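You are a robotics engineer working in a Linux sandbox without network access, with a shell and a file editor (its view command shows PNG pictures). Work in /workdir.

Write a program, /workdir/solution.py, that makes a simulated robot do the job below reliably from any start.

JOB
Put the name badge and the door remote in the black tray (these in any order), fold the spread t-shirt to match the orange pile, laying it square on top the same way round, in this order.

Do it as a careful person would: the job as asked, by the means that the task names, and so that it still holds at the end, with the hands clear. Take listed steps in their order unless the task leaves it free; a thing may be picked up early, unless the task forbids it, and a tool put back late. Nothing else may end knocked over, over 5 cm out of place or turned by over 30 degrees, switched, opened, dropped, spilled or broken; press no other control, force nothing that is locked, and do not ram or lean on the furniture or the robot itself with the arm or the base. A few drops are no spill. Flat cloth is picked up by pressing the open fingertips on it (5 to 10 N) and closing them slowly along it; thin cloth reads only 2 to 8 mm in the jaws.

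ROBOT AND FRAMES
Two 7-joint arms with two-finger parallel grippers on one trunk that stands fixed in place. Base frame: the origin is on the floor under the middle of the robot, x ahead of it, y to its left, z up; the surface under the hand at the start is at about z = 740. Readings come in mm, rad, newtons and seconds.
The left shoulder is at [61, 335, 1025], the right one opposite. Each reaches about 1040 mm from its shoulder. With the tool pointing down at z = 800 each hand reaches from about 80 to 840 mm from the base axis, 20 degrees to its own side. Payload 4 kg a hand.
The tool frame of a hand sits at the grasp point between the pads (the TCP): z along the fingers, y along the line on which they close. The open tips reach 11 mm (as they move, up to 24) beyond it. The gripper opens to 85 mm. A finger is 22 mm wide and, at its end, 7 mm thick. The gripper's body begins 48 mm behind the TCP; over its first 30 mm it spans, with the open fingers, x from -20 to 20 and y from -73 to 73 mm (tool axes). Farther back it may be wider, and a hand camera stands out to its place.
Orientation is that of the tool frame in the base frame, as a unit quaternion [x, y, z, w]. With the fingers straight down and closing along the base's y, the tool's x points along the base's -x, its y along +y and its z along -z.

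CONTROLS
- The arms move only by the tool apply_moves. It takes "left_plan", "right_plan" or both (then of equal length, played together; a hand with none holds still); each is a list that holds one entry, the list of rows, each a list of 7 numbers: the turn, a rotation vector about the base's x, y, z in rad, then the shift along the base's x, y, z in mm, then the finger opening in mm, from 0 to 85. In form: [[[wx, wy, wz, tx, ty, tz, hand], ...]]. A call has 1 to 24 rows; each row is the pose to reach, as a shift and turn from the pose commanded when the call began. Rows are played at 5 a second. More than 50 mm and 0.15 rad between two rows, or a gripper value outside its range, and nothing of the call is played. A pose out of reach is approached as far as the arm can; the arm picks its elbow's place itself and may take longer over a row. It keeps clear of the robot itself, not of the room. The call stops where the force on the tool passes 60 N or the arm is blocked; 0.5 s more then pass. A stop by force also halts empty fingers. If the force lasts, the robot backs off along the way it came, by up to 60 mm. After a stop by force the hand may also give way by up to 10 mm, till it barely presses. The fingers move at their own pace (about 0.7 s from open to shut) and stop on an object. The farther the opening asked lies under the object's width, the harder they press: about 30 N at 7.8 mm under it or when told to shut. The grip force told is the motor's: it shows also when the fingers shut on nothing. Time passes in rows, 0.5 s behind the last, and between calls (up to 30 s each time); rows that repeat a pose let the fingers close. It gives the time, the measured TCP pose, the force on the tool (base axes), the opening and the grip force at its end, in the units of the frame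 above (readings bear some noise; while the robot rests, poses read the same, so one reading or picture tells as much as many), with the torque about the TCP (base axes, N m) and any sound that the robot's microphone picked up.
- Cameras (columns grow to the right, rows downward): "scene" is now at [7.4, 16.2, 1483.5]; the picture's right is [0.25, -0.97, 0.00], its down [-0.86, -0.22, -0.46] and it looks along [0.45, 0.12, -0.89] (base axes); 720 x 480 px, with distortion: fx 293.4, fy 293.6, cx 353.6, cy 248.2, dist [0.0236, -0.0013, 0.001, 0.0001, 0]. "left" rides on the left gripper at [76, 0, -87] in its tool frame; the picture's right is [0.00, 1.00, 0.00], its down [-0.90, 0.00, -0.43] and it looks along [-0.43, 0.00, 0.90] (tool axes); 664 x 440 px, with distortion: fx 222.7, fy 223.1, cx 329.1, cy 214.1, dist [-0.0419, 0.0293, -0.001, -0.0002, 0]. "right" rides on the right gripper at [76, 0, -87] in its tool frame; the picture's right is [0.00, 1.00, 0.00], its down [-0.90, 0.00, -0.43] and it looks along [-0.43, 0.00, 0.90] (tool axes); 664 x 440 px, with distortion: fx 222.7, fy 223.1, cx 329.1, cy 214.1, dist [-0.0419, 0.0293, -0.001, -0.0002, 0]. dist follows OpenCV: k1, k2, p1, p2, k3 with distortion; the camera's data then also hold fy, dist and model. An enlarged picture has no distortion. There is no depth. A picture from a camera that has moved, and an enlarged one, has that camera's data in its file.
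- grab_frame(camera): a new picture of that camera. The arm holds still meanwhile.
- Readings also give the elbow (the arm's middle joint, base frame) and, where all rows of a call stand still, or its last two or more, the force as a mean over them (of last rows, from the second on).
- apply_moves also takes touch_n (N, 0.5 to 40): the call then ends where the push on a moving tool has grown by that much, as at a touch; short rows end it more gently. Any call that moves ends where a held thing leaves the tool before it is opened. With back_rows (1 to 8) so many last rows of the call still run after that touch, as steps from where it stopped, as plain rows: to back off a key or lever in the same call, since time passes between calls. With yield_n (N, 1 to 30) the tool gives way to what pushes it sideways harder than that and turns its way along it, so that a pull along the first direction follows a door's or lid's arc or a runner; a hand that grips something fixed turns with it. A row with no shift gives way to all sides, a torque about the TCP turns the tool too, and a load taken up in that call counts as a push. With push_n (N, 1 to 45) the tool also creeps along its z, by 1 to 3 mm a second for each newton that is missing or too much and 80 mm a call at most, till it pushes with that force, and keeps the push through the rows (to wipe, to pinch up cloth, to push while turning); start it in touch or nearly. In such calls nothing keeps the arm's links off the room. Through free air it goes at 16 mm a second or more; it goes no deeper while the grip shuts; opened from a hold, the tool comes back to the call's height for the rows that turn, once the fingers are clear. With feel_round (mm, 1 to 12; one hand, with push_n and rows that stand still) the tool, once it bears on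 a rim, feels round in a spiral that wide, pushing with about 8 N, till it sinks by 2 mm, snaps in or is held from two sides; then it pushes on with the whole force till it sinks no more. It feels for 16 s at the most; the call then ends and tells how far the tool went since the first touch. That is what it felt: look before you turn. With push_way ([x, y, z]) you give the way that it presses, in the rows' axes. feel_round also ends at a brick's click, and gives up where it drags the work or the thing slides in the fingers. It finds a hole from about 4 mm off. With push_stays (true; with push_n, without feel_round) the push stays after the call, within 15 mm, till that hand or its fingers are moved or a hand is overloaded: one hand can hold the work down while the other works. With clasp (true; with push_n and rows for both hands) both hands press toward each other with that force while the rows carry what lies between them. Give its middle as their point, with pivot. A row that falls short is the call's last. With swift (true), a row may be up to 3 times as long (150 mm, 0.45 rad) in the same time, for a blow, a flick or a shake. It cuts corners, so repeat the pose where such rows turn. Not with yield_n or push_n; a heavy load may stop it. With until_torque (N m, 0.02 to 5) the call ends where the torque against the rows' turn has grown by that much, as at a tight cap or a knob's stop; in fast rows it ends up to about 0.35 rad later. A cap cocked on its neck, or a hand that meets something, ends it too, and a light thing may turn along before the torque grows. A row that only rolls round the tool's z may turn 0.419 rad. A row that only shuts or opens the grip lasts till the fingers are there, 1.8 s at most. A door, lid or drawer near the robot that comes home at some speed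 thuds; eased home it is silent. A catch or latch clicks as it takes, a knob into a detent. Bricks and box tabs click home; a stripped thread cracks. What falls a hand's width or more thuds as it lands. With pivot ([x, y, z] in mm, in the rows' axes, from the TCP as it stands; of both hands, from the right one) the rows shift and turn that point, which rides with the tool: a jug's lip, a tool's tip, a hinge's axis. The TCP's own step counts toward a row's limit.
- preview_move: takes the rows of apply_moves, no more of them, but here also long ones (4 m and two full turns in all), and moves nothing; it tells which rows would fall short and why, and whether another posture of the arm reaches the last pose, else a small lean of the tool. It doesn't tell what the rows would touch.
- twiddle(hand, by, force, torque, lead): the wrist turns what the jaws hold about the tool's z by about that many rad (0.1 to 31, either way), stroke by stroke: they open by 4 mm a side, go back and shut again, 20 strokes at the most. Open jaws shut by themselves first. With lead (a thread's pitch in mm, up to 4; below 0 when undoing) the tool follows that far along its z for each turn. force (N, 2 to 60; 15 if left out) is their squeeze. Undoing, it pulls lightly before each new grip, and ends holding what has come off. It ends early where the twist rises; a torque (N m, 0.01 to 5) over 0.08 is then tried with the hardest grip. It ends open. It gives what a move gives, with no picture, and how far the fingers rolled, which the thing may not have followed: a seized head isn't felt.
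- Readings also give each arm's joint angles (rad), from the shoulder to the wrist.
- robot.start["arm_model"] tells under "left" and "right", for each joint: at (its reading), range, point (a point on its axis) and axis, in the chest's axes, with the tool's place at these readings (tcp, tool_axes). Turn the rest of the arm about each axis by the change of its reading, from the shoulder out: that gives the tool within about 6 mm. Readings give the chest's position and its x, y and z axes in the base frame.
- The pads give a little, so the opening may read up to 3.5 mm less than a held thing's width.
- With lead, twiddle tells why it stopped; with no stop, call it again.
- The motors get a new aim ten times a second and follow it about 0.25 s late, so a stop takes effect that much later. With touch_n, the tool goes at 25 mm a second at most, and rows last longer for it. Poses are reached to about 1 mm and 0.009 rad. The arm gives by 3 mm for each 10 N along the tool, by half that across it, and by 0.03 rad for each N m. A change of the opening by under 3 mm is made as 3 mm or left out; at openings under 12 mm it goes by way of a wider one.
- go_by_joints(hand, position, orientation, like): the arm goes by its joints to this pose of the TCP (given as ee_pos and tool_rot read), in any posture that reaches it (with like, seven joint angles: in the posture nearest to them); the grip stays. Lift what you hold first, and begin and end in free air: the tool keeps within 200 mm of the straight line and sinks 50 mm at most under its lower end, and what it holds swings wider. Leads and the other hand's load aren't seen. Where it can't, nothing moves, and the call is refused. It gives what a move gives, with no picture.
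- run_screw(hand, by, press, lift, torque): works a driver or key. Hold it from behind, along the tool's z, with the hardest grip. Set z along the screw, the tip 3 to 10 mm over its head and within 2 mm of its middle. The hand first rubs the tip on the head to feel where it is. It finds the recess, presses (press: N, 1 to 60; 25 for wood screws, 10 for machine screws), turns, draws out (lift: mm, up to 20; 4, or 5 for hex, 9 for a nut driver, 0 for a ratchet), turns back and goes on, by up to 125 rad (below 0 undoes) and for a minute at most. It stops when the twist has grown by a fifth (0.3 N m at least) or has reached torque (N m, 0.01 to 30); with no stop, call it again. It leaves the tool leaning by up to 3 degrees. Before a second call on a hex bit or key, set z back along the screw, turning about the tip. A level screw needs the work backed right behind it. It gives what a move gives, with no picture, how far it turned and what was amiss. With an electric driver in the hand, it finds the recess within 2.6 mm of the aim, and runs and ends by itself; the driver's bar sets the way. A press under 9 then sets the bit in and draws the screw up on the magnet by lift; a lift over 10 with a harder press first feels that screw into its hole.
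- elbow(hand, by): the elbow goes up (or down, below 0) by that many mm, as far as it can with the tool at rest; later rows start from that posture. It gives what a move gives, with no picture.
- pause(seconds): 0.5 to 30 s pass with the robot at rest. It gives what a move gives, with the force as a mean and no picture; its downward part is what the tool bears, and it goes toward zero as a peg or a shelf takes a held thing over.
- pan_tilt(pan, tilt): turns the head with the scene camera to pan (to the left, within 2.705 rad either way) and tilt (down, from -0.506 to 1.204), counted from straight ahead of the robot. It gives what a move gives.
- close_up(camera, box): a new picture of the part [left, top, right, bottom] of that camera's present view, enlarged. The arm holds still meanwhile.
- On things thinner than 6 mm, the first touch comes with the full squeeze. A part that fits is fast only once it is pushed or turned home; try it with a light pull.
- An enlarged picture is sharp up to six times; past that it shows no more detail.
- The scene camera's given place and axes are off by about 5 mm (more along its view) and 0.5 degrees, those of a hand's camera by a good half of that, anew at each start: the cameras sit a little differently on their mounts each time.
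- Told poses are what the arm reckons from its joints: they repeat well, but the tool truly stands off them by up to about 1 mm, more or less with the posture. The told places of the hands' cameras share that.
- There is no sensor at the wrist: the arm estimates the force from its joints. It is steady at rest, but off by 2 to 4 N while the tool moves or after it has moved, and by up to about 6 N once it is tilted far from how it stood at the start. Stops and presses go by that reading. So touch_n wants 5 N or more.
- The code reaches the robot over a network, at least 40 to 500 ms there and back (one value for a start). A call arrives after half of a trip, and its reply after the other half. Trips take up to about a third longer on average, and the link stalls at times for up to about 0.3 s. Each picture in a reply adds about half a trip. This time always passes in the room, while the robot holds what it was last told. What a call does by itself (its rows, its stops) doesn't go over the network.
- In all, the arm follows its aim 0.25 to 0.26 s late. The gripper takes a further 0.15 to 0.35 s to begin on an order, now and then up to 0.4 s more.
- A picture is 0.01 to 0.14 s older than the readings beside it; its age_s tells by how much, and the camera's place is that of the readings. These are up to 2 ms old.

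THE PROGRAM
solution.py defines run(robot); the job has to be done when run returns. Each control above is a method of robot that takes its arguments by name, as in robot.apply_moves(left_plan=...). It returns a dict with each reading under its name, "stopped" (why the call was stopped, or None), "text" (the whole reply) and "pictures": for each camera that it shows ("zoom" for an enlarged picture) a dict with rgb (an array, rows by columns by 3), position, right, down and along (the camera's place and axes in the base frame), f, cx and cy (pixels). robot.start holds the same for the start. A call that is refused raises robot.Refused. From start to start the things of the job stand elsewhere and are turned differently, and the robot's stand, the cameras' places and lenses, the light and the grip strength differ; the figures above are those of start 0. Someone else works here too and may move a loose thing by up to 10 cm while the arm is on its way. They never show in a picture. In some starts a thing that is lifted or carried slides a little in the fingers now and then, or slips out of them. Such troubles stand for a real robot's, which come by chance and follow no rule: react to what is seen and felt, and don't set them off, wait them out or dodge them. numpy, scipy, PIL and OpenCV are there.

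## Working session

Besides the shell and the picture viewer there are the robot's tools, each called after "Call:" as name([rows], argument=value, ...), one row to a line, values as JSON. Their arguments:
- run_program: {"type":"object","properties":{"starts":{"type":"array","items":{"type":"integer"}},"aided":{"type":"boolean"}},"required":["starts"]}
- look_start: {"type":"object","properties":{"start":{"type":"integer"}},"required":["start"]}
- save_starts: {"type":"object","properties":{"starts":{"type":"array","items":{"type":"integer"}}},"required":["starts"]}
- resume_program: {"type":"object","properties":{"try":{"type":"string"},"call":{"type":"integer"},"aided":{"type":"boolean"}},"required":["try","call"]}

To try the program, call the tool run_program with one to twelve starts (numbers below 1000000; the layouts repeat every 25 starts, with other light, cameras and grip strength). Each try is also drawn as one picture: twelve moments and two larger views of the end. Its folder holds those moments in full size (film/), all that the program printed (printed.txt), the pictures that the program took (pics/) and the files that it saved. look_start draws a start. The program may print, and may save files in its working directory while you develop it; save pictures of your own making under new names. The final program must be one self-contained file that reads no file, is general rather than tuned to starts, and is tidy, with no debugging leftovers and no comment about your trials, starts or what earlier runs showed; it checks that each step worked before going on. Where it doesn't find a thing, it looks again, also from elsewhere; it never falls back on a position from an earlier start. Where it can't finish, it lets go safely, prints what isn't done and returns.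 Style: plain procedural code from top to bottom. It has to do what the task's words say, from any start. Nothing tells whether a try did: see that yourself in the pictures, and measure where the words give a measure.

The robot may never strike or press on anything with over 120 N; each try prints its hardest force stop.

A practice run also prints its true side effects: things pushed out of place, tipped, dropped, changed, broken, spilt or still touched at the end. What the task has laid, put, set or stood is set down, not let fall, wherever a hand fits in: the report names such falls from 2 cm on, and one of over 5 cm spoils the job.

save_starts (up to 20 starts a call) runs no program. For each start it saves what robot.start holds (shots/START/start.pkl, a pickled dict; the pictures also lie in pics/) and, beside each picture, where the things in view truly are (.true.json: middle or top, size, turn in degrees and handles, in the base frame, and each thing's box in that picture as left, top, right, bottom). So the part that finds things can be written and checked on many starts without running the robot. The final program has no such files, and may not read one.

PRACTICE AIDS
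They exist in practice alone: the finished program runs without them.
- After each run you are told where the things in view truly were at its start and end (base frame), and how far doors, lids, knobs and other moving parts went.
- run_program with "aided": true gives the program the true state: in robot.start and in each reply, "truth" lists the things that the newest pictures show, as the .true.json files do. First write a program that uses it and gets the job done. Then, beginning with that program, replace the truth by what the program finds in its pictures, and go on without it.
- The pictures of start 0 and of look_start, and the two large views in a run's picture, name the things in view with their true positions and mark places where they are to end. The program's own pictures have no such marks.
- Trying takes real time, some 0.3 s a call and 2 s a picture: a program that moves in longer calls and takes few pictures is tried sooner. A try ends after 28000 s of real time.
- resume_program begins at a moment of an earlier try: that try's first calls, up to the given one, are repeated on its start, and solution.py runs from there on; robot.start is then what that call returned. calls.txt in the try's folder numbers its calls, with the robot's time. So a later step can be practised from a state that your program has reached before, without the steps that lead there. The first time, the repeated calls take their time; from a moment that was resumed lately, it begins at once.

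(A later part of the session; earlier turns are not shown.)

```bash
cd /workdir && wc -l dev/main.py && cat dev/main.py | sed -n 1,420p
```

```text
703 dev/main.py
"""Put the name badge and the door remote in the tray, then fold the t-shirt onto the pile.

The shirt is folded in two goes, each time pinched with both hands on the line that becomes
a crease. First it is lifted by the waist and laid down with its lower half underneath. Then
it is lifted by one side and laid on the pile to and fro, which folds both sides under.

Lengths are in mm and angles in degrees, in the base frame. A heading is a direction on the
table. A pose is (place of the shut fingertips, rotation of the tool, opening). A box is a
dict with middle, heading, length and width.
"""
import cv2
import numpy as np
from scipy.spatial.transform import Rotation

TABLE = 740.0
HANDS = ("left", "right")
SHOULDER = {"left": np.array([61.0, 335.0, 1025.0]), "right": np.array([61.0, -335.0, 1025.0])}
# Joint angles that keep the elbows off the wall on the robot's right.
ELBOW_UP = {"left": [0.40, 0.17, 0.06, 1.62, 0.06, 1.15, -0.36],
            "right": [0.14, 0.12, 0.07, 1.68, 0.01, 1.13, -0.08]}
RIGHT_ELBOW_IN = [0.38, 0.46, 0.47, 1.64, -0.29, 0.78, 0.19]
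TIP = 23.0  # from the TCP to the shut fingertips
HAND = 333.0  # from the fingertips to the wrist
REACH = 722.0  # from the shoulder to the wrist
OPEN = 85.0
FINGER_WIDTH, FINGER_THICKNESS = 22.0, 7.0

BADGE, REMOTE, TRAY = (60.0, 30.0, 13.0), (62.0, 34.0, 16.0), (160.0, 120.0, 28.0)  # length, width, height
TRAY_WALL, TRAY_FLOOR = 5.0, 4.0
GRIP_HEIGHT = 5.0  # of the fingertips over what a thing rests on
TWO_LAYERS, FOUR_LAYERS = 2.0, 5.6  # the least that so much pinched cloth reads in the jaws

MAP_CORNER, MAP_SIZE = np.array([170, -530]), (860, 1260)  # the table, drawn at 1 mm a pixel
SEARCH_SPOTS = [(720, -300), (620, -200), (820, -250), (420, -300), (700, 0), (420, 0)]
SURVEY_LINES = {"left": (200, 60, 340), "right": (-190, -300, -90)}

readings = {}
openings = {}
camera_offsets = {}


class Failure(Exception):
    """The job cannot go on."""


# ---------------------------------------------------------------- geometry

def towards(heading):
    return np.array([np.cos(np.radians(heading)), np.sin(np.radians(heading))])


def heading_of(vector):
    return float(np.degrees(np.arctan2(vector[1], vector[0])))


def fold_angle(angle, lowest, period=180.0):
    return (angle - lowest) % period + lowest


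def point_of(box, ahead, left):
    """The point so far ahead and to the left of a box's middle."""
    return box["middle"] + ahead * towards(box["heading"]) + left * towards(box["heading"] + 90)


def seen_from(box, points):
    """How far points lie ahead and to the left of a box's middle."""
    offsets = np.asarray(points) - box["middle"]
    return offsets @ towards(box["heading"]), offsets @ towards(box["heading"] + 90)


def outline_of(box):
    steps = np.linspace(-0.5, 0.5, 5)
    return np.array([point_of(box, a * box["length"], b * box["width"])
                     for a in steps for b in steps if 0.5 in (abs(a), abs(b))])


def outside(box, points):
    """How far each point lies outside a box; below 0 inside it."""
    ahead, left = seen_from(box, points)
    return np.maximum(abs(ahead) - box["length"] / 2, abs(left) - box["width"] / 2)


def attitude(heading, sideways=0.0, back=0.0):
    """Fingers down, closing across the heading, with the camera ahead and the wrist leaning
    to the left (sideways) and against the heading (back)."""
    lean = Rotation.from_euler("ZXY", [heading, -sideways, -back], degrees=True)
    return lean * Rotation.from_quat([1, 0, 0, 0])


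def lean_to_reach(hand, place, z, heading):
    """The least lean of the wrist to its shoulder that reaches a place: (sideways, back)."""
    away = place - SHOULDER[hand][:2]
    for lean in np.arange(0.0, 45.0):
        out = np.linalg.norm(away) - HAND * np.sin(np.radians(lean))
        up = z + HAND * np.cos(np.radians(lean)) - SHOULDER[hand][2]
        if np.hypot(out, up) < REACH:
            ahead, left = towards(heading_of(away) - heading)
            return -lean * left, lean * ahead
    raise Failure("a place is out of reach")


# ---------------------------------------------------------------- moving

def pose_of(hand):
    turn = Rotation.from_quat(readings[hand + "_tool_rot"])
    return np.array(readings[hand + "_ee_pos"]) + turn.apply([0, 0, TIP]), turn, openings[hand]


def tcp_of(pose):
    return pose[0] - pose[1].apply([0, 0, TIP])


def raised(pose, by):
    return pose[0] + [0, 0, by], pose[1], pose[2]


def opened(pose, opening):
    return pose[0], pose[1], opening


def play(robot, rows, **options):
    """Play rows, each a pose for one or both hands. Gives the reason of a stop, or None."""
    for first in range(0, len(rows), 24):
        part = rows[first:first + 24]
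        plans = {}
        for hand in part[0]:
            now = pose_of(hand)
            plans[hand + "_plan"] = [[[*(row[hand][1] * now[1].inv()).as_rotvec().tolist(),
                                       *(tcp_of(row[hand]) - tcp_of(now)).tolist(),
                                       float(row[hand][2])] for row in part]]
            openings[hand] = part[-1][hand][2]
        readings.update(robot.apply_moves(**plans, **options))
        if readings["stopped"]:
            return readings["stopped"]
    return None


def try_move(robot, *goals, step=45.0, **options):
    """Go through goals in straight lines, both hands in step. Gives the reason of a stop."""
    rows, last = [], {hand: pose_of(hand) for hand in goals[0]}
    for goal in goals:
        shifts = {hand: goal[hand][0] - last[hand][0] for hand in goal}
        turns = {hand: (goal[hand][1] * last[hand][1].inv()).as_rotvec() for hand in goal}
        count = 1 + int(max(max(np.linalg.norm(shifts[hand]) / step,
                                np.linalg.norm(turns[hand]) / 0.12) for hand in goal))
        for share in np.arange(1, count + 1) / count:
            rows.append({hand: (last[hand][0] + share * shifts[hand],
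                                Rotation.from_rotvec(share * turns[hand]) * last[hand][1],
                                goal[hand][2]) for hand in goal})
        last = goal
    return play(robot, rows, **options)


def move(robot, *goals, step=45.0):
    stop = try_move(robot, *goals, step=step)
    if stop:
        raise Failure(f"a move was stopped: {stop}")
    for hand, pose in goals[-1].items():
        if np.linalg.norm(pose_of(hand)[0] - pose[0]) > 20:
            raise Failure(f"the {hand} hand fell short of its goal")


def set_fingers(robot, hands, opening):
    play(robot, [{hand: opened(pose_of(hand), opening) for hand in hands}] * 2)


def rise(robot, hands, by):
    move(robot, {hand: raised(pose_of(hand), by) for hand in hands})


def lookout(spot, height):
    """The pose in which a hand's camera has a spot of the table in clear view from a height."""
    back = float(np.interp(spot[0], [380, 850], [4, 24]))
    turn = attitude(0, 0, back)
    camera = np.array([spot[0] - height * np.tan(np.radians(back - 7.5)), spot[1], TABLE + height])
    return camera + turn.apply([-76, 0, 87 + TIP]), turn, OPEN


def take_posture(robot, hand, pose, joints):
    """Go to a pose in free air with the arm as near to these joint angles as may be."""
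    readings.update(robot.go_by_joints(hand=hand, position=tcp_of(pose).tolist(),
                                       orientation=pose[1].as_quat().tolist(), like=joints))
    if readings["stopped"]:
        raise Failure(f"a move was stopped: {readings['stopped']}")


def park(robot):
    """Take both hands high over their own sides of the table."""
    for hand, y in zip(HANDS, (200, -300)):
        take_posture(robot, hand, lookout((570, y), 430), ELBOW_UP[hand])


def photograph(robot, hand):
    picture = robot.grab_frame(camera=hand)["pictures"][hand]
    return dict(picture, position=picture["position"] + camera_offsets[hand] * np.asarray(picture["along"]))


def look(robot, hand, spot, height):
    move(robot, {hand: lookout(spot, height)})
    return photograph(robot, hand)


# ---------------------------------------------------------------- seeing

def top_view(picture, z):
    """A hand camera's picture drawn on the level z of the map, and where it shows that level."""
    x, y = np.meshgrid(MAP_CORNER[0] + np.arange(MAP_SIZE[0]), MAP_CORNER[1] + np.arange(MAP_SIZE[1]))
    rays = np.dstack([x, y, np.full(x.shape, z)]) - picture["position"]
    depth = np.maximum(rays @ picture["along"], 1.0)
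    a = np.clip(rays @ picture["right"] / depth, -2, 2)
    b = np.clip(rays @ picture["down"] / depth, -2, 2)
    k1, k2, p1, p2, k3 = picture.get("dist", np.zeros(5))
    r = a * a + b * b
    bulge = 1 + r * (k1 + r * (k2 + r * k3))
    column = picture["cx"] + picture["f"] * (a * bulge + 2 * p1 * a * b + p2 * (r + 2 * a * a))
    row = picture["cy"] + picture.get("fy", picture["f"]) * (b * bulge + p1 * (r + 2 * b * b) + 2 * p2 * a * b)
    rgb = cv2.GaussianBlur(np.asarray(picture["rgb"], np.float32), (0, 0), 0.7)
    clear_of_fingers = (b < 0.12) | ((abs(a) < 0.27) & (b < 0.5))
    seen = clear_of_fingers & (r < 3) & (row > 1) & (column > 1) & (column < rgb.shape[1] - 2)
    view = cv2.remap(rgb, column.astype(np.float32), row.astype(np.float32), cv2.INTER_LINEAR)
    return view + 1.0, seen


def joined_view(pictures, z):
    """Top views joined, each place taken from the camera that stood most nearly over it."""
    rows, columns = np.indices(MAP_SIZE[::-1])
    joined = np.ones((*rows.shape, 3), np.float32)
    nearest = np.full(rows.shape, np.inf)
    for picture in pictures:
        view, seen = top_view(picture, z)
        x, y = np.asarray(picture["position"])[:2] - MAP_CORNER
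        distance = np.hypot(columns - x, rows - y)
        better = seen & (distance < nearest)
        joined[better], nearest[better] = view[better], distance[better]
    return joined, np.isfinite(nearest)


def morph(image, operation, size):
    disc = cv2.getStructuringElement(cv2.MORPH_ELLIPSE, (size, size))
    return cv2.morphologyEx(image.astype(np.uint8), operation, disc)


def patches(mask, seen, least_width):
    """The outlines of a mask's patches that are wholly in view, each with the box round it."""
    mask = morph(mask & seen, cv2.MORPH_OPEN, least_width)
    well_seen = morph(np.pad(seen[1:-1, 1:-1], 1), cv2.MORPH_ERODE, 5)
    found = []
    for contour in cv2.findContours(mask, cv2.RETR_EXTERNAL, cv2.CHAIN_APPROX_NONE)[0]:
        middle, (length, width), heading = cv2.minAreaRect(contour)
        if width > length:
            length, width, heading = width, length, heading + 90
        if width > 0 and well_seen[contour[:, 0, 1], contour[:, 0, 0]].mean() > 0.99:
            found.append({"middle": MAP_CORNER + middle, "heading": heading, "length": length + 1,
                          "width": width + 1, "outline": MAP_CORNER + contour[:, 0].astype(float),
                          "fill": cv2.contourArea(cv2.convexHull(contour)) / (length * width)})
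    return found


def sized(boxes, lengths, widths, fill):
    return [box for box in boxes if lengths[0] < box["length"] < lengths[1]
            and widths[0] < box["width"] < widths[1] and box["fill"] > fill]


def mean_over(image, box):
    points = [point_of(box, a * box["length"], b * box["width"])
              for a in np.linspace(-0.45, 0.45, 15) for b in (-0.4, 0, 0.4)]
    columns, rows = np.clip(np.round(points - MAP_CORNER).astype(int), 0, np.subtract(MAP_SIZE, 1)).T
    return float(image[rows, columns].mean())


def is_orange(view):
    return view[..., 1] < 0.71 * view[..., 0]


def is_blue(view):
    return (view[..., 0] < 0.58 * view[..., 2]) & (view[..., 1] < 0.78 * view[..., 2])


def see_remote(picture):
    (low, seen), (high, _) = top_view(picture, TABLE + 5), top_view(picture, TABLE + REMOTE[2])
    boxes = sized(patches(is_blue(low) & is_blue(high), seen, 5), (42, 80), (12, 48), 0.7)
    return max(boxes, key=lambda box: box["length"] * box["width"], default=None)


def see_badge(picture):
    """A small white plate. The dark stripe along one of its long edges is part of it."""
    view, seen = top_view(picture, TABLE + BADGE[2])
    white = morph(np.minimum(view.min(axis=2), 255), cv2.MORPH_CLOSE, 7).astype(np.float32)
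    ground = morph(white, cv2.MORPH_OPEN, 41).astype(np.float32)
    brightest = morph(white, cv2.MORPH_DILATE, 25).astype(np.float32)
    mask = (white > 1.2 * ground + 5) & (white > 0.6 * brightest + 0.4 * ground)
    boxes = sized(patches(mask, seen, 9), (48, 70), (14, 37), 0.75)
    if not boxes:
        return None
    badge = max(boxes, key=lambda box: mean_over(white - ground, box))
    beside = {side: mean_over(view.mean(axis=2), dict(
        badge, middle=point_of(badge, 0, side * (badge["width"] / 2 + 4)), width=3)) for side in (1, -1)}
    dark_sides = [side for side in beside if beside[side] < min(beside.values()) + 20]
    stripe = max(BADGE[1] - badge["width"], 0)
    return dict(badge, middle=point_of(badge, 0, stripe * sum(dark_sides) / 2),
                width=badge["width"] + stripe * len(dark_sides))


def see_tray(picture):
    """The dark patch that is most like the tray in size and shape, whatever the light."""
    (low, seen), (high, _) = top_view(picture, TABLE + 2), top_view(picture, TABLE + TRAY[2])
    brightness = np.maximum(low.max(axis=2), high.max(axis=2))
    table = np.median(brightness[seen & ~is_orange(low)])
    boxes = [box for share in np.arange(0.3, 0.85, 0.05)
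             for box in sized(patches(brightness < share * table, seen, 5), (135, 185), (100, 140), 0.85)]
    return min(boxes, default=None, key=lambda box: (
        abs(box["length"] - TRAY[0]) + abs(box["width"] - TRAY[1]) - 200 * box["fill"]))


def see_shirt(pictures):
    """The largest orange patch as a box that starts at its longest straight edge (the hem or
    the waist fold) and is headed to the collar; its width is that of the body."""
    view, seen = joined_view(pictures, TABLE + 4)
    boxes = sized(patches(is_orange(view), seen, 5), (440, 900), (280, 850), 0.55)
    if not boxes:
        return None
    patch = max(boxes, key=lambda box: box["length"] * box["width"])
    outline = patch["outline"]
    corners = cv2.approxPolyDP(outline.astype(np.float32), 10, True)[:, 0]
    start, end = max(zip(corners, np.roll(corners, 1, axis=0)), key=lambda ends: np.linalg.norm(ends[1] - ends[0]))
    edge = {"middle": (start + end) / 2, "heading": heading_of(end - start) + 90}
    if seen_from(edge, patch["middle"])[0] < 0:
        edge["heading"] += 180
    ahead, left = seen_from(edge, outline)
    on_edge = (abs(ahead) < 15) & (abs(left) < 0.45 * np.linalg.norm(end - start))
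    slope, offset = np.polyfit(left[on_edge], ahead[on_edge], 1)
    edge = {"middle": point_of(edge, offset, 0), "heading": edge["heading"] - np.degrees(np.arctan(slope))}
    ahead, left = seen_from(edge, outline)
    low = (ahead > 15) & (ahead < 50)
    sides = np.median(left[low & (left > 0)]), np.median(left[low & (left < 0)])
    return {"middle": point_of(edge, ahead.max() / 2, np.mean(sides)), "heading": fold_angle(edge["heading"], -180, 360),
            "length": ahead.max(), "width": sides[0] - sides[1], "outline": outline}


def pile_patch(pictures, z):
    view, seen = joined_view(pictures, z)
    boxes = sized(patches(is_orange(view), seen, 5), (280, 480), (200, 380), 0.8)
    return max(boxes, key=lambda box: box["fill"], default=None)


def level_of(pictures, box, lowest, highest):
    """The height at which two pictures agree best on what lies within a box."""
    corners = cv2.convexHull(np.round(outline_of(box) - MAP_CORNER).astype(np.int32))
    inner = cv2.fillConvexPoly(np.zeros(MAP_SIZE[::-1], np.uint8), corners, 1)

    def agreement(z):
        (first, first_seen), (second, second_seen) = [top_view(picture, z) for picture in pictures]
        shared = (inner & morph(first_seen & second_seen, cv2.MORPH_ERODE, 21)) > 0
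        details = [(view[..., 0] - cv2.GaussianBlur(view[..., 0], (0, 0), 6))[shared] for view in (first, second)]
        return np.corrcoef(*details)[0, 1] if shared.sum() > 2000 else -1.0

    rough = max(np.arange(lowest, highest + 1, 7), key=agreement)
    return max(rough + np.arange(-4, 5), key=agreement)


def see_pile(pictures):
    """The pile as a box headed to its collar, with the height of its top."""
    pile = pile_patch(pictures, TABLE + 30)
    if pile is None:
        return None
    top = level_of(pictures[:2], dict(pile, length=0.8 * pile["length"], width=0.7 * pile["width"]),
                   TABLE, TABLE + 126)
    pile = pile_patch(pictures, top - 5)
    if pile is None:
        return None
    ahead, left = seen_from(pile, pile["outline"])
    inset = pile["length"] / 2 - abs(ahead)
    across = abs(left) < 0.42 * pile["width"]
    collar_ahead = inset[across & (ahead > 0)].mean() > inset[across & (ahead < 0)].mean()
    heading = pile["heading"] + (0 if collar_ahead else 180)
    return dict(pile, heading=fold_angle(heading, -180, 360), top=top)


# ---------------------------------------------------------------- finding

def find(robot, name, see):
    """Look for a small thing with the right hand's camera, from one spot after another."""
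    for spot in SEARCH_SPOTS:
        picture = look(robot, "right", spot, 330)
        box = see(picture)
        if box:
            return box, picture
    raise Failure(f"the {name} is nowhere to be seen")


def survey(robot, hand, name, see):
    """Look for a large thing in a row of pictures across the table, along one line after another."""
    for y in SURVEY_LINES[hand]:
        box = see([look(robot, hand, (x, y), 430) for x in (380, 570, 760)])
        if box:
            return box
    raise Failure(f"the {name} is nowhere to be seen")


# ---------------------------------------------------------------- the badge and the remote

def hand_at(place, z, heading, opening):
    """The right hand over a place, as upright as its reach allows."""
    return np.array([*place, z]), attitude(heading, *lean_to_reach("right", place, z, heading)), opening


def finger_sweep(place, heading, span, opening):
    """Points that the fingers pass over as they close from an opening on a span."""
    hand = {"middle": place, "heading": heading}
    return np.array([point_of(hand, ahead * FINGER_WIDTH / 2, side * out) for ahead in (-1, 0, 1) for side in (-1, 1)
                     for out in np.linspace(span / 2 + 2, opening / 2 + FINGER_THICKNESS, 5)])


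def grips_of(thing, tray, others):
    """Ways to take a thing, the best first. Each has a turn from the thing's heading, a shift
    along the fingers' width, an opening and the height of the fingertips. The last of them
    stay above the tray's walls, for a thing that lies on its rim."""
    grips = []
    for turn, span in ((0, thing["width"]), (90, thing["length"])):
        heading, opening = thing["heading"] + turn, min(span + 26, OPEN)
```

```bash
cd /workdir && sed -n 420,703p dev/main.py; cat dev/tail_log.py dev/tail_drop.py dev/tail_nocloth.py
```

```text
        heading, opening = thing["heading"] + turn, min(span + 26, OPEN)
        slant = abs(lean_to_reach("right", thing["middle"], TABLE, heading)[0])
        for shift in (0, -10, 10):
            points = finger_sweep(thing["middle"] + shift * towards(heading), heading, span, opening)
            from_walls = abs(outside(tray, points) + TRAY_WALL / 2).min() - TRAY_WALL / 2
            room = min([8.0, from_walls] + [outside(box, points).min() for box in others])
            cost = slant + turn / 15 + abs(shift) / 3
            grip = {"turn": turn, "shift": shift * towards(heading), "opening": opening}
            if from_walls > 1:
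                grips.append(dict(grip, z=TABLE + GRIP_HEIGHT, cost=cost - 2 * room))
            if from_walls <= 1 and shift == 0:
                grips.append(dict(grip, z=TABLE + TRAY[2] + 2, cost=cost))
    return sorted(grips, key=lambda grip: grip["cost"])


def pick_up(robot, see, sizes, thing, grip):
    """Look at a thing again from close by, take it and lift it just over the tray's walls.
    Gives the pose in which it was taken, or None if it has moved or the grip has failed."""
    heading = fold_angle(thing["heading"] + grip["turn"], -75)
    move(robot, {"right": hand_at(thing["middle"], TABLE + 70, heading, OPEN)})
    close = see(photograph(robot, "right"))
    if close is None or np.linalg.norm(close["middle"] - thing["middle"]) > 18:
        return None
    heading = fold_angle(close["heading"] + grip["turn"], heading - 90)
    grasp = hand_at(close["middle"] + grip["shift"], grip["z"], heading, grip["opening"])
    move(robot, {"right": raised(grasp, TABLE + 50 - grip["z"])})
    if try_move(robot, {"right": grasp}, touch_n=8):
        rise(robot, ["right"], 7)
    set_fingers(robot, ["right"], 0)
    grasp = pose_of("right")
    if any(-4 < readings["right_width"] - size < 3 for size in sizes):
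        if carry(robot, raised(grasp, max(TABLE + TRAY[2] + 18 - grasp[0][2], 28))):
            return grasp
    release(robot, grip["opening"])
    return None


def carry(robot, goal):
    """Move what the right hand holds. Tells whether it is still in the fingers at the goal."""
    return not try_move(robot, {"right": goal}, step=25) and readings["right_width"] > 8


def release(robot, opening):
    """Open the right hand and take it up, clear of what it held."""
    set_fingers(robot, ["right"], opening)
    rise(robot, ["right"], TABLE + 110 - pose_of("right")[0][2])


def free_place(tray, thing, heading, opening, others):
    """A place in the tray with room for a thing and the fingers, as far to the left as may be."""
    def merit(place):
        points = np.vstack([outline_of(dict(thing, middle=place, heading=tray["heading"] + 90)),
                            finger_sweep(place, heading, opening, opening)])
        room = min([10.0, -outside(tray, points).max() - TRAY_WALL] + [outside(box, points).min() for box in others])
        return room + 0.01 * (place - tray["middle"])[1] - 0.02 * abs(seen_from(tray, place)[1])

    return max((point_of(tray, ahead, left) for ahead in range(-45, 46, 3) for left in range(-15, 16, 5)), key=merit)


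def set_down(robot, pose):
    """Lower what the right hand holds till it rests. Tells whether that was near the pose's height."""
    try_move(robot, {"right": raised(pose, -4)}, touch_n=8)
    return pose_of("right")[0][2] < pose[0][2] + 19


def put_in_tray(robot, tray, thing, grip, grasp, others):
    """Set the held thing down across the tray. If something is in the way, take it back."""
    lifted = pose_of("right")
    opening = min(readings["right_width"] + 11, OPEN)
    heading = fold_angle(tray["heading"] + 90 + grip["turn"], -60)
    rest = hand_at(free_place(tray, thing, heading, opening, others), TABLE + TRAY_FLOOR + GRIP_HEIGHT, heading, 0)
    above = raised(rest, lifted[0][2] - rest[0][2])
    if carry(robot, above) and not set_down(robot, rest):
        if carry(robot, above) and carry(robot, lifted):
            set_down(robot, grasp)
    release(robot, opening)


def lies_in(tray, thing, margin):
    return outside(tray, outline_of(thing)).max() < -margin


def fill_tray(robot):
    """Look, and take what is not in the tray there, till both things have been seen in it.
    This also makes good a thing that was moved or that slipped out of the fingers."""
    kinds = {"name badge": (see_badge, BADGE), "door remote": (see_remote, REMOTE)}
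    tries = dict.fromkeys(kinds, 0)
    things = {}
    while True:
        take_posture(robot, "right", lookout(SEARCH_SPOTS[0], 330), RIGHT_ELBOW_IN)
        tray, picture = find(robot, "tray", see_tray)
        in_view = {name: see(picture) for name, (see, _) in kinds.items()}
        things.update({name: thing for name, thing in in_view.items() if thing})
        left_out = [name for name in kinds
                    if name not in things or not lies_in(tray, things[name], 2 if tries[name] < 4 else -4)]
        if not left_out:
            return
        name = min(left_out, key=lambda name: (in_view[name] is None, tries[name]))
        if tries[name] == 10:
            raise Failure(f"the {name} could not be put in the tray")
        see, sizes = kinds[name]
        thing = things[name] = in_view[name] or find(robot, name, see)[0]
        others = [things[other] for other in things if other != name]
        grips = grips_of(thing, tray, others)
        grip = grips[tries[name] // 2 % len(grips)]
        tries[name] += 1
        grasp = None if lies_in(tray, thing, 2) else pick_up(robot, see, sizes, thing, grip)
        if grasp:
            put_in_tray(robot, tray, thing, grip, grasp, others)


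# ---------------------------------------------------------------- the shirt

def pair(middle, z, heading, span, left_lean=(0, 0), right_lean=(0, 0), opening=0.0):
    """Poses of both hands on a level line, the left one ahead."""
    half = span / 2 * towards(heading)
    return {"left": (np.array([*(middle + half), z]), attitude(heading, *left_lean), opening),
            "right": (np.array([*(middle - half), z]), attitude(heading, *right_lean), opening)}


def press(robot, force, widths):
    """Keep both hands pressed on the cloth while the fingers go through these openings."""
    poses = {hand: pose_of(hand) for hand in HANDS}
    stop = play(robot, [{hand: opened(poses[hand], width) for hand in HANDS} for width in widths],
                push_n=force, push_way=[0, 0, -1])
    if stop:
        raise Failure(f"pressing on the cloth was stopped: {stop}")


def holds_cloth(thickness):
    return all(readings[hand + "_width"] > thickness for hand in HANDS)


def pinch(robot, poses, thickness):
    """Pinch the cloth with both hands and lift it a little. If one of them has less than this
    thickness, spread the cloth again and let go. Tells whether both hold it."""
    move(robot, {hand: raised(poses[hand], 100) for hand in HANDS}, poses)
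    opening = openings["left"]
    closing = np.linspace(opening, 13, round((opening - 13) / 5) + 1)
    press(robot, 7, [opening] * 4)
    press(robot, 7, [*closing[1:], 0, 0])
    if holds_cloth(thickness):
        return True
    press(robot, 5, closing[::-1])
    rise(robot, HANDS, 120)
    return False


def carry_cloth(robot, thickness, step, *goals):
    move(robot, *goals, step=step)
    if not holds_cloth(0.7 * thickness):
        raise Failure("the shirt slipped out of the fingers")


def find_shirt(robot):
    park(robot)
    shirt = survey(robot, "left", "shirt", see_shirt)
    if abs(shirt["heading"] - 90) > 35:
        raise Failure("the shirt lies so that the hands cannot get round it")
    return shirt


def gauge_cameras(robot, shirt):
    """Measure how far each hand's camera sits off along its view: the spread shirt, which lies
    flat on the table, seems that much too high in two pictures."""
    flat = dict(shirt, length=0.85 * shirt["length"], width=0.9 * shirt["width"])
    for hand in HANDS:
        pictures = [look(robot, hand, (x, SURVEY_LINES[hand][0]), 430) for x in (570, 760)]
        camera_offsets[hand] += level_of(pictures, flat, TABLE - 11, TABLE + 17) - (TABLE + 3)


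def halve_shirt(robot, pile):
    """Lift the shirt by the waist till it hangs, then lay it down toward where the hem was."""
    for attempt in range(3):
        shirt = find_shirt(robot)
        lower_half = shirt["length"] - pile["length"] - 3
        span = shirt["width"] - 52 - 20 * attempt

        def hands(ahead, left, z, left_back=35, right_sideways=0, opening=0.0):
            middle = point_of(shirt, lower_half - shirt["length"] / 2 + ahead, left)
            return pair(middle, z, shirt["heading"] - 90, span, (0, left_back), (right_sideways, 0), opening)

        if pinch(robot, hands(0, 0, TABLE + 10, 25, opening=45 + 10 * attempt), TWO_LAYERS):
            break
    else:
        raise Failure("the shirt could not be pinched at the waist")
    hanging = TABLE + lower_half + 19
    carry_cloth(robot, TWO_LAYERS, 25, hands(15, 2, TABLE + 60, 25), hands(129, 24, hanging, right_sideways=-30))
    move(robot, hands(89, 25, hanging - 12, right_sideways=-30), hands(71 - lower_half, 34, TABLE + 25),
         hands(51 - lower_half, 34, TABLE + 12), step=22)
    set_fingers(robot, HANDS, 40)
    rise(robot, HANDS, 150)


def lay_on_pile(robot, pile):
    """Lift the halved shirt by the line of one side fold. Its far side, hanging down, is drawn
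    across the pile and stays there; the middle is then laid back over it, and the near side
    ends up underneath."""
    for attempt in range(3):
        shirt = find_shirt(robot)
        if abs(shirt["length"] - pile["length"]) > 60:
            raise Failure("the shirt did not fold in half")
        fold_line = pile["width"] / 2 + 2 - 4 * attempt
        waist, shoulder = 20 - shirt["length"] / 2 + 8 * attempt, shirt["length"] / 2 - 74 - 8 * attempt
        along, span = (waist + shoulder) / 2, shoulder - waist

        def over_shirt(left, z, *leans, opening=0.0):
            return pair(point_of(shirt, along, left), z, shirt["heading"], span, *leans, opening=opening)

        if pinch(robot, over_shirt(fold_line, TABLE + 16, opening=min(75 + 10 * attempt, OPEN)), FOUR_LAYERS):
            break
    else:
        raise Failure("the shirt could not be pinched at its side")

    def over_pile(left, height, *leans, ahead=0, opening=0.0):
        return pair(point_of(pile, along + 2 + ahead, left), pile["top"] + height, pile["heading"], span,
                    *leans, opening=opening)

    half = pile["width"] / 2
    hanging = TABLE + fold_line + shirt["width"] / 2 + 92
    height = hanging - pile["top"]
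    midway = (point_of(shirt, along, -10) + point_of(pile, along + 30, half + 96)) / 2
    carry_cloth(robot, FOUR_LAYERS, 25, over_shirt(fold_line - 10, TABLE + 60),
                over_shirt(fold_line - 90, TABLE + 210, (10, 0), (10, 5)))
    carry_cloth(robot, FOUR_LAYERS, 28, over_shirt(-10, hanging, (45, 0), (25, 5)))
    carry_cloth(robot, FOUR_LAYERS, 28,
                pair(midway, hanging, (shirt["heading"] + pile["heading"]) / 2, span, (45, 15), (12, 10)),
                over_pile(half + 96, height, (45, 20), (-5, 15), ahead=30))
    turning_height = fold_line + shirt["width"] / 2 - 35
    carry_cloth(robot, FOUR_LAYERS, 20, over_pile(half - 14, height - 10, (50, 20), (0, 8)),
                over_pile(42 - half, turning_height, (50, 20), (20, -5)))
    move(robot, over_pile(42 - half, turning_height - 75, (50, 20), (26, -5)),
         over_pile(0, half + 8, (45, 15), (32, 0)), step=18)
    move(robot, over_pile(half - 34, 33, (40, 10), (35, 0)), step=18)
    set_fingers(robot, HANDS, 40)
    move(robot, over_pile(half + 36, 129, (40, 10), (35, 0), opening=40), step=40)


def check_fold(robot, pile):
    """The pile must have grown in height and kept its outline."""
    rise(robot, HANDS, 80)
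    park(robot)
    grown = survey(robot, "right", "pile", see_pile)
    if grown["top"] < pile["top"] + 4 or outside(pile, grown["outline"]).max() > 25:
        raise Failure("the shirt does not lie square on the pile")


def fold_shirt(robot):
    gauge_cameras(robot, find_shirt(robot))
    pile = survey(robot, "right", "pile", see_pile)
    if abs(pile["heading"]) > 35:
        raise Failure("the pile lies so that the hands cannot get round it")
    halve_shirt(robot, pile)
    lay_on_pile(robot, pile)
    check_fold(robot, pile)


# ---------------------------------------------------------------- the job

def let_go(robot):
    """Lower what the hands hold till it rests, open them and take them up."""
    holding = [hand for hand in HANDS if openings[hand] == 0]
    if holding:
        drop = min(pose_of(hand)[0][2] for hand in holding) - TABLE - 8
        try_move(robot, {hand: raised(pose_of(hand), -drop) for hand in holding}, touch_n=8)
        set_fingers(robot, holding, 45)
    try_move(robot, {hand: raised(pose_of(hand), max(TABLE + 220 - pose_of(hand)[0][2], 0)) for hand in HANDS})


def run(robot):
    readings.update(robot.start)
    openings.update(dict.fromkeys(HANDS, OPEN))
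    camera_offsets.update(dict.fromkeys(HANDS, 0.0))
    to_do = [("put the badge and the remote in the tray", fill_tray), ("fold the shirt onto the pile", fold_shirt)]
    try:
        park(robot)
        while to_do:
            to_do[0][1](robot)
            to_do.pop(0)
    except (Failure, robot.Refused) as trouble:
        print(f"Not done: {'; '.join(name for name, _ in to_do)} ({trouble}).")
        let_go(robot)
    else:
        print("The badge and the remote are in the tray, and the shirt is folded on the pile.")


# ---- development logging
import time as _time
_T0 = _time.time()
def _fmt(b):
    if b is None or b is False or b is True: return str(b)
    if isinstance(b, tuple) and isinstance(b[0], dict): b = b[0]
    if isinstance(b, dict): return "(%.0f,%.0f) h%.1f %.0fx%.0f%s" % (*b["middle"], b["heading"], b["length"], b["width"], " top %.0f" % b["top"] if "top" in b else "")
    return "ok"
_LOG = open("log.txt", "w")
def _log(*a):
    print("%.0f" % readings["clock"], *a, file=_LOG, flush=True)
def _wrap(name):
    f = globals()[name]
    def g(*a, **k):
        r = f(*a, **k)
        _log(name, _fmt(r))
        return r
    globals()[name] = g
for _n in ("see_tray", "see_badge", "see_remote", "see_shirt", "see_pile", "pick_up", "carry", "set_down", "pinch"):
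    _wrap(_n)
_play = play
def play(robot, rows, **o):
    r = _play(robot, rows, **o)
    _log("play", len(rows), o or "", r or "", *["\n       %s tip %s goal %s w %s g %s F %s el %s q %s" % (h[0], pose_of(h)[0].round(), rows[-1][h][0].round(), readings[h + "_width"], readings[h + "_grip_force"], readings[h + "_ft_force"], np.round(readings[h + "_elbow"]), np.round(readings[h + "_joint angles"], 2).tolist()) for h in rows[0]])
    if r and not o: print("STOP", r)
    return r
def fold_shirt(robot):
    pass
_rng = np.random.default_rng()
_drops = {}
_put = put_in_tray
def put_in_tray(robot, tray, thing, grip, grasp, others):
    key = round(readings["right_width"] / 2)
    _drops[key] = _drops.get(key, 0) + 1
    if _drops[key] > 2 or outside(tray, grasp[0][:2]) < 25:
        return _put(robot, tray, thing, grip, grasp, others)
    lifted = pose_of("right"); w = readings["right_width"]
    heading = fold_angle(tray["heading"] + 90 + grip["turn"], -60)
    goal = hand_at(free_place(tray, thing, heading, w + 11, others), lifted[0][2], heading, 0)
    want = _rng.uniform(-16, 22)
    f = min(np.linspace(0, 1, 101), key=lambda f: abs(outside(tray, (lifted[0] + f * (goal[0] - lifted[0]))[:2]) - want))
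    mid = (lifted[0] + f * (goal[0] - lifted[0]), Rotation.from_rotvec(f * (goal[1] * lifted[1].inv()).as_rotvec()) * lifted[1], 0)
    move(robot, {"right": mid}, step=25)
    release(robot, w + 20)
    r = robot.grab_frame(camera="scene")
    print("drop w%.0f at %.0f:" % (w, want), [(t["name"][:4], t["centre"], t.get("tilt")) for t in r["truth"] if t["name"] == ("name badge" if round(w) in (29, 30, 31, 59, 60) else "door remote")])
def fold_shirt(robot):
    pass
```

```bash
cd /workdir && ls runs | tail -30; ls runs/016_start16 runs/016_start16/pics | head -80; cat runs/016_start16/log.txt | head -80
```

```text
012_start7
012_start8
012_start9
013_start1
013_start7
013_start9
014_start10
014_start6
014_start7
014_start8
015_start11
015_start12
015_start13
015_start14
015_start15
015_start16
015_start17
015_start18
015_start19
015_start20
015_start21
015_start22
016_start16
016_start23
016_start24
016_start25
016_start26
016_start27
016_start28
016_start29
runs/016_start16:
calls.txt
film
film.png
log.txt
pics
printed.txt
solution.py

runs/016_start16/pics:
000_left.json
000_left.png
000_right.json
000_right.png
000_scene.json
000_scene.png
007_right.json
007_right.png
010_right.json
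010_right.png
020_scene.json
020_scene.png
023_right.json
023_right.png
026_right.json
026_right.png
036_scene.json
036_scene.png
039_right.json
039_right.png
042_right.json
042_right.png
053_right.json
053_right.png
055_right.json
055_right.png
065_right.json
065_right.png
068_right.json
068_right.png
078_right.json
078_right.png
080_right.json
080_right.png
084_right.json
084_right.png
086_right.json
086_right.png
090_right.json
090_right.png
092_right.json
092_right.png
103_right.json
103_right.png
105_right.json
105_right.png
107_right.json
107_right.png
118_right.json
118_right.png
120_right.json
120_right.png
122_right.json
122_right.png
125_right.json
125_right.png
134_right.json
134_right.png
136_right.json
136_right.png
138_right.json
138_right.png
141_right.json
141_right.png
144_right.json
144_right.png
20 play 1   
       r tip [ 619. -299.  942.] goal [ 619. -300.  942.] w 85.0 g 0.1 F [0.2, -1.9, -1.5] el [ 236. -268. 1402.] q [0.37, 0.45, 0.44, 1.64, -0.27, 0.78, 0.16]
20 see_tray (685,-381) h90.0 157x117
20 see_badge (650,-246) h67.4 59x30
20 see_remote (776,-207) h95.2 62x34
24 play 11   
       r tip [ 650. -246.  809.] goal [ 650. -246.  810.] w 85.0 g 0.0 F [-0.6, -2.8, 0.9] el [ 378. -278. 1295.] q [0.18, 0.87, 0.08, 1.21, -0.08, 1.06, 1.09]
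24 see_badge (648,-241) h67.0 59x30
26 play 1   
       r tip [ 648. -241.  791.] goal [ 648. -241.  790.] w 56.3 g 0.1 F [-1.1, -0.5, 0.7] el [ 382. -269. 1288.] q [0.2, 0.89, 0.12, 1.23, -0.11, 1.02, 1.1]
29 play 2 {'touch_n': 8}  
       r tip [ 648. -241.  745.] goal [ 648. -241.  745.] w 56.3 g 0.0 F [1.2, -0.2, 1.7] el [ 398. -264. 1267.] q [0.21, 0.96, 0.11, 1.26, -0.11, 0.93, 1.09]
31 play 2   
       r tip [ 648. -241.  745.] goal [ 648. -241.  745.] w 30.1 g 19.8 F [0.7, -0.2, 4.0] el [ 398. -265. 1267.] q [0.21, 0.96, 0.11, 1.26, -0.11, 0.93, 1.09]
32 play 2   
       r tip [ 648. -241.  785.] goal [ 648. -241.  786.] w 30.1 g 19.8 F [-0.7, -0.7, 0.6] el [ 384. -267. 1286.] q [0.21, 0.9, 0.11, 1.24, -0.1, 1.01, 1.08]
32 carry True
32 pick_up ok
34 play 5   
       r tip [ 666. -294.  785.] goal [ 666. -293.  785.] w 30.1 g 19.6 F [0.1, -0.7, 1.2] el [ 394. -277. 1275.] q [0.18, 0.93, 0.24, 1.18, -0.22, 1.05, 0.67]
35 play 2   
       r tip [ 666. -294.  785.] goal [ 666. -294.  785.] w 50.0 g 0.1 F [0.0, -0.7, 1.4] el [ 394. -276. 1275.] q [0.18, 0.93, 0.24, 1.18, -0.22, 1.05, 0.67]
36 play 2   
       r tip [ 666. -294.  850.] goal [ 666. -294.  850.] w 50.0 g 0.1 F [-1.4, 0.2, -1.6] el [ 374. -280. 1301.] q [0.18, 0.85, 0.25, 1.12, -0.19, 1.19, 0.65]
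40 play 1   
       r tip [ 619. -300.  941.] goal [ 619. -300.  942.] w 84.7 g 0.0 F [-0.3, -0.1, -1.1] el [ 237. -270. 1402.] q [0.36, 0.45, 0.44, 1.64, -0.27, 0.78, 0.17]
40 see_tray (685,-380) h89.5 153x114
40 see_badge (663,-278) h27.6 59x30
40 see_remote (776,-207) h95.4 62x33
45 play 15   
       r tip [ 775. -207.  810.] goal [ 776. -207.  810.] w 84.7 g 0.0 F [0.0, -1.5, 1.4] el [ 450. -268. 1170.] q [0.17, 1.22, 0.01, 0.44, -0.01, 1.43, 1.51]
45 see_remote (773,-199) h95.4 58x34
47 play 1   
       r tip [ 773. -199.  790.] goal [ 773. -199.  790.] w 58.8 g 0.0 F [1.3, -2.1, 0.2] el [ 459. -263. 1140.] q [0.18, 1.29, 0.01, 0.33, -0.01, 1.5, 1.48]
49 play 2 {'touch_n': 8}  
       r tip [ 772. -199.  745.] goal [ 773. -199.  745.] w 58.8 g 0.1 F [0.7, -0.8, 2.9] el [ 463. -262. 1126.] q [0.18, 1.33, 0.01, 0.4, -0.01, 1.4, 1.49]
51 play 2   
       r tip [ 773. -199.  745.] goal [ 772. -199.  745.] w 33.9 g 20.5 F [0.1, -1.0, 2.9] el [ 463. -262. 1127.] q [0.18, 1.33, 0.01, 0.4, -0.01, 1.4, 1.49]
52 play 2   
       r tip [ 773. -199.  785.] goal [ 773. -199.  786.] w 33.9 g 19.8 F [0.3, -1.0, -0.5] el [ 460. -262. 1138.] q [0.18, 1.3, 0.01, 0.34, -0.01, 1.49, 1.49]
52 carry True
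52 pick_up ok
55 play 11   
       r tip [ 709. -310.  786.] goal [ 709. -309.  785.] w 33.9 g 20.0 F [-0.2, 0.2, 1.0] el [ 418. -291. 1243.] q [0.12, 1.02, 0.22, 0.97, -0.2, 1.16, 0.52]
57 play 2   
       r tip [ 709. -309.  785.] goal [ 709. -310.  786.] w 53.9 g 0.0 F [-0.2, 0.2, 1.6] el [ 418. -291. 1242.] q [0.12, 1.02, 0.22, 0.97, -0.2, 1.16, 0.52]
58 play 2   
       r tip [ 709. -310.  850.] goal [ 709. -309.  850.] w 53.9 g 0.0 F [0.0, -1.1, 0.6] el [ 403. -294. 1266.] q [0.12, 0.96, 0.23, 0.9, -0.18, 1.3, 0.51]
62 play 1   
       r tip [ 619. -300.  941.] goal [ 619. -300.  942.] w 85.0 g 0.0 F [-1.3, -0.8, 0.2] el [ 237. -271. 1402.] q [0.35, 0.45, 0.43, 1.64, -0.26, 0.77, 0.16]
62 see_tray (686,-370) h90.0 175x116
62 see_badge (663,-278) h27.3 59x30
62 see_remote (707,-340) h45.0 67x41
65 play 5   
       r tip [ 663. -278.  811.] goal [ 663. -278.  810.] w 85.0 g 0.0 F [-1.0, -2.3, 0.0] el [ 384. -266. 1286.] q [0.21, 0.9, 0.27, 1.17, -0.24, 1.1, 0.55]
65 see_badge (663,-276) h27.4 59x30
68 play 1   
       r tip [ 655. -280.  790.] goal [ 655. -280.  790.] w 56.0 g 0.1 F [0.3, -0.8, 1.3] el [ 386. -266. 1284.] q [0.21, 0.9, 0.26, 1.23, -0.24, 1.04, 0.56]
70 play 1 {'touch_n': 8} stopped in row 1 (right hand): the force on the tool changed by as much as was asked; the commanded pose now lies on the row's line, as far along as the tool got 
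       r tip [ 655. -280.  764.] goal [ 655. -280.  745.] w 56.3 g 0.4 F [-1.3, -1.2, 2.6] el [ 393. -264. 1273.] q [0.21, 0.94, 0.25, 1.26, -0.24, 0.97, 0.55]
71 play 1   
       r tip [ 654. -280.  770.] goal [ 655. -280.  771.] w 56.0 g 0.1 F [-0.3, -2.0, -0.3] el [ 392. -267. 1275.] q [0.2, 0.93, 0.25, 1.25, -0.24, 0.99, 0.56]
72 play 2   
       r tip [ 654. -280.  770.] goal [ 654. -280.  770.] w 0.0 g 13.7 F [-0.2, -2.1, -0.2] el [ 392. -267. 1275.] q [0.2, 0.93, 0.25, 1.25, -0.24, 1.0, 0.56]
74 play 2   
       r tip [ 654. -280.  770.] goal [ 654. -280.  770.] w 55.6 g 0.0 F [-0.2, -2.1, -0.3] el [ 392. -267. 1275.] q [0.2, 0.93, 0.25, 1.25, -0.24, 1.0, 0.56]
75 play 2   
       r tip [ 654. -280.  851.] goal [ 654. -280.  850.] w 55.6 g 0.0 F [-1.3, -2.0, -0.2] el [ 366. -272. 1308.] q [0.2, 0.83, 0.26, 1.17, -0.21, 1.17, 0.53]
75 pick_up None
79 play 1   
       r tip [ 619. -300.  942.] goal [ 619. -300.  942.] w 85.0 g 0.0 F [-2.3, -2.1, 0.8] el [ 236. -270. 1402.] q [0.36, 0.45, 0.44, 1.64, -0.27, 0.78, 0.18]
79 see_tray (686,-379) h89.4 153x115
79 see_badge (663,-278) h26.6 59x30
79 see_remote (681,-400) h46.5 64x39
82 play 5   
       r tip [ 663. -278.  810.] goal [ 663. -278.  810.] w 85.0 g 0.0 F [-0.4, -0.7, -0.2] el [ 385. -267. 1285.] q [0.21, 0.9, 0.26, 1.16, -0.22, 1.11, 0.52]
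82 see_badge (663,-275) h26.0 59x30
84 play 1   
       r tip [ 663. -274.  789.] goal [ 663. -275.  790.] w 56.3 g 0.1 F [0.0, -0.3, 0.5] el [ 389. -264. 1278.] q [0.22, 0.92, 0.26, 1.19, -0.23, 1.05, 0.51]
85 play 1 {'touch_n': 8}  
```

```bash
cd /workdir && cat runs/016_start16/printed.txt; grep -E "see_|pick_up|set_down|carry| w .* g (1[0-9]|2[0-9])" runs/016_start16/log.txt | sed -n 20,200p | cut -c1-110; cat dev/geo.py
```

```text
drop w30 at 9: [('name', [659.0, -277.0, 750.0], 35)]
drop w34 at -6: [('door', [704.0, -340.0, 752.0], 0)]
Not done: put the badge and the remote in the tray; fold the shirt onto the pile (the name badge could not be put in the tray).
62 see_badge (663,-278) h27.3 59x30
62 see_remote (707,-340) h45.0 67x41
65 see_badge (663,-276) h27.4 59x30
       r tip [ 654. -280.  770.] goal [ 654. -280.  770.] w 0.0 g 13.7 F [-0.2, -2.1, -0.2] el [ 392. -267. 12
75 pick_up None
79 see_tray (686,-379) h89.4 153x115
79 see_badge (663,-278) h26.6 59x30
79 see_remote (681,-400) h46.5 64x39
82 see_badge (663,-275) h26.0 59x30
       r tip [ 664. -275.  770.] goal [ 663. -275.  770.] w 0.0 g 15.6 F [-1.0, -0.6, 0.9] el [ 396. -266. 126
90 pick_up None
94 see_tray (686,-379) h89.4 153x114
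94 see_badge (663,-278) h26.6 59x30
94 see_remote (681,-400) h46.1 65x39
96 see_badge (663,-275) h26.6 59x30
       r tip [ 663. -276.  770.] goal [ 663. -276.  769.] w 0.0 g 15.8 F [0.7, -0.3, 2.1] el [ 396. -264. 1269
105 pick_up None
108 see_tray (686,-370) h89.4 172x114
108 see_badge (663,-278) h27.5 59x30
108 see_remote (681,-400) h46.3 66x39
112 see_badge None
112 pick_up None
118 see_tray (686,-379) h89.4 153x115
118 see_badge (663,-278) h26.6 58x30
118 see_remote (681,-400) h45.0 65x39
122 see_badge None
122 pick_up None
127 see_tray (686,-370) h89.5 172x114
127 see_badge (663,-277) h27.3 59x30
127 see_remote (681,-400) h46.5 65x39
130 see_badge (663,-275) h27.2 59x30
       r tip [ 655. -280.  770.] goal [ 655. -280.  770.] w 0.0 g 15.7 F [1.7, 0.0, 0.9] el [ 392. -260. 1274.
140 pick_up None
143 see_tray (687,-369) h89.4 172x115
143 see_badge None
143 see_remote (682,-400) h45.0 65x38
145 see_badge (663,-278) h27.4 59x30
147 see_badge (663,-275) h26.6 58x30
       r tip [ 655. -279.  769.] goal [ 654. -279.  769.] w 0.0 g 16.0 F [0.5, -2.2, -0.2] el [ 393. -262. 127
157 pick_up None
161 see_tray (687,-378) h90.0 153x115
161 see_badge None
161 see_remote (682,-400) h45.0 65x38
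163 see_badge None
165 see_badge (660,-275) h27.4 59x30
168 see_badge (664,-275) h27.6 59x30
       r tip [ 664. -275.  769.] goal [ 664. -274.  769.] w 0.0 g 14.8 F [-0.3, -0.1, 0.2] el [ 397. -265. 126
177 pick_up None
181 see_tray (687,-378) h89.4 153x115
181 see_badge None
181 see_remote (682,-400) h45.0 65x39
183 see_badge None
184 see_badge (660,-275) h27.4 59x30
187 see_badge None
187 pick_up None
190 see_tray (687,-378) h89.4 153x115
190 see_badge (663,-277) h27.5 59x30
190 see_remote (682,-399) h45.0 65x38
import pickle, numpy as np, cv2, json
def project(p, P):
    P=np.asarray(P,float); d=P-np.asarray(p['position'])
    z=d@np.asarray(p['along']); x=d@np.asarray(p['right'])/z; y=d@np.asarray(p['down'])/z
    k=p.get('dist')
    if k is not None:
        k1,k2,p1,p2,k3=k; r2=x*x+y*y; s=1+k1*r2+k2*r2*r2+k3*r2**3
        x,y=x*s+2*p1*x*y+p2*(r2+2*x*x), y*s+p1*(r2+2*y*y)+2*p2*x*y
    u=p['cx']+p['f']*x; v=p['cy']+p.get('fy',p['f'])*y
    return np.where(z>1,u,-1e4),np.where(z>1,v,-1e4)
def top(p,z=742,x0=100,x1=1100,y0=-600,y1=700,s=1.0,grid=True):
    X,Y=np.meshgrid(np.arange(x1,x0,-s),np.arange(y1,y0,-s),indexing='ij')
    u,v=project(p,np.stack([X,Y,np.full_like(X,z)],-1))
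    im=cv2.remap(np.ascontiguousarray(p['rgb'][:,:,::-1]),u.astype('f4'),v.astype('f4'),cv2.INTER_CUBIC)
    if grid:
        for x in range(int(x0//100*100+100),x1,100):
            r=int((x1-x)/s); im[r,::3]=(255,255,0); cv2.putText(im,str(x),(2,r-2),0,.45,(0,255,255),1)
        for y in range(int(y0//100*100+100),y1,100):
            c=int((y1-y)/s); im[::3,c]=(255,255,0); cv2.putText(im,str(y),(c+2,12),0,.45,(0,255,255),1)
    return im
def load(f):
    p=json.load(open(f[:-4]+'.json')); p['rgb']=cv2.imread(f)[:,:,::-1]; return p
import glob
def pics(d, cam='*'):
    return [f for f in sorted(glob.glob(d+f'/pics/*_{cam}.png')) if '/000_' not in f]
```

```bash
cd /workdir && python3 - <<'E'
from PIL import Image
import glob
fs=['runs/016_start16/pics/%03d_right.png'%i for i in (65,68,80,86)]
im=Image.new('RGB',(664*2,440*2))
for i,f in enumerate(fs): im.paste(Image.open(f),((i%2)*664,(i//2)*440))
im.save('dev/v.png')
E
```

```text
(no output)
```

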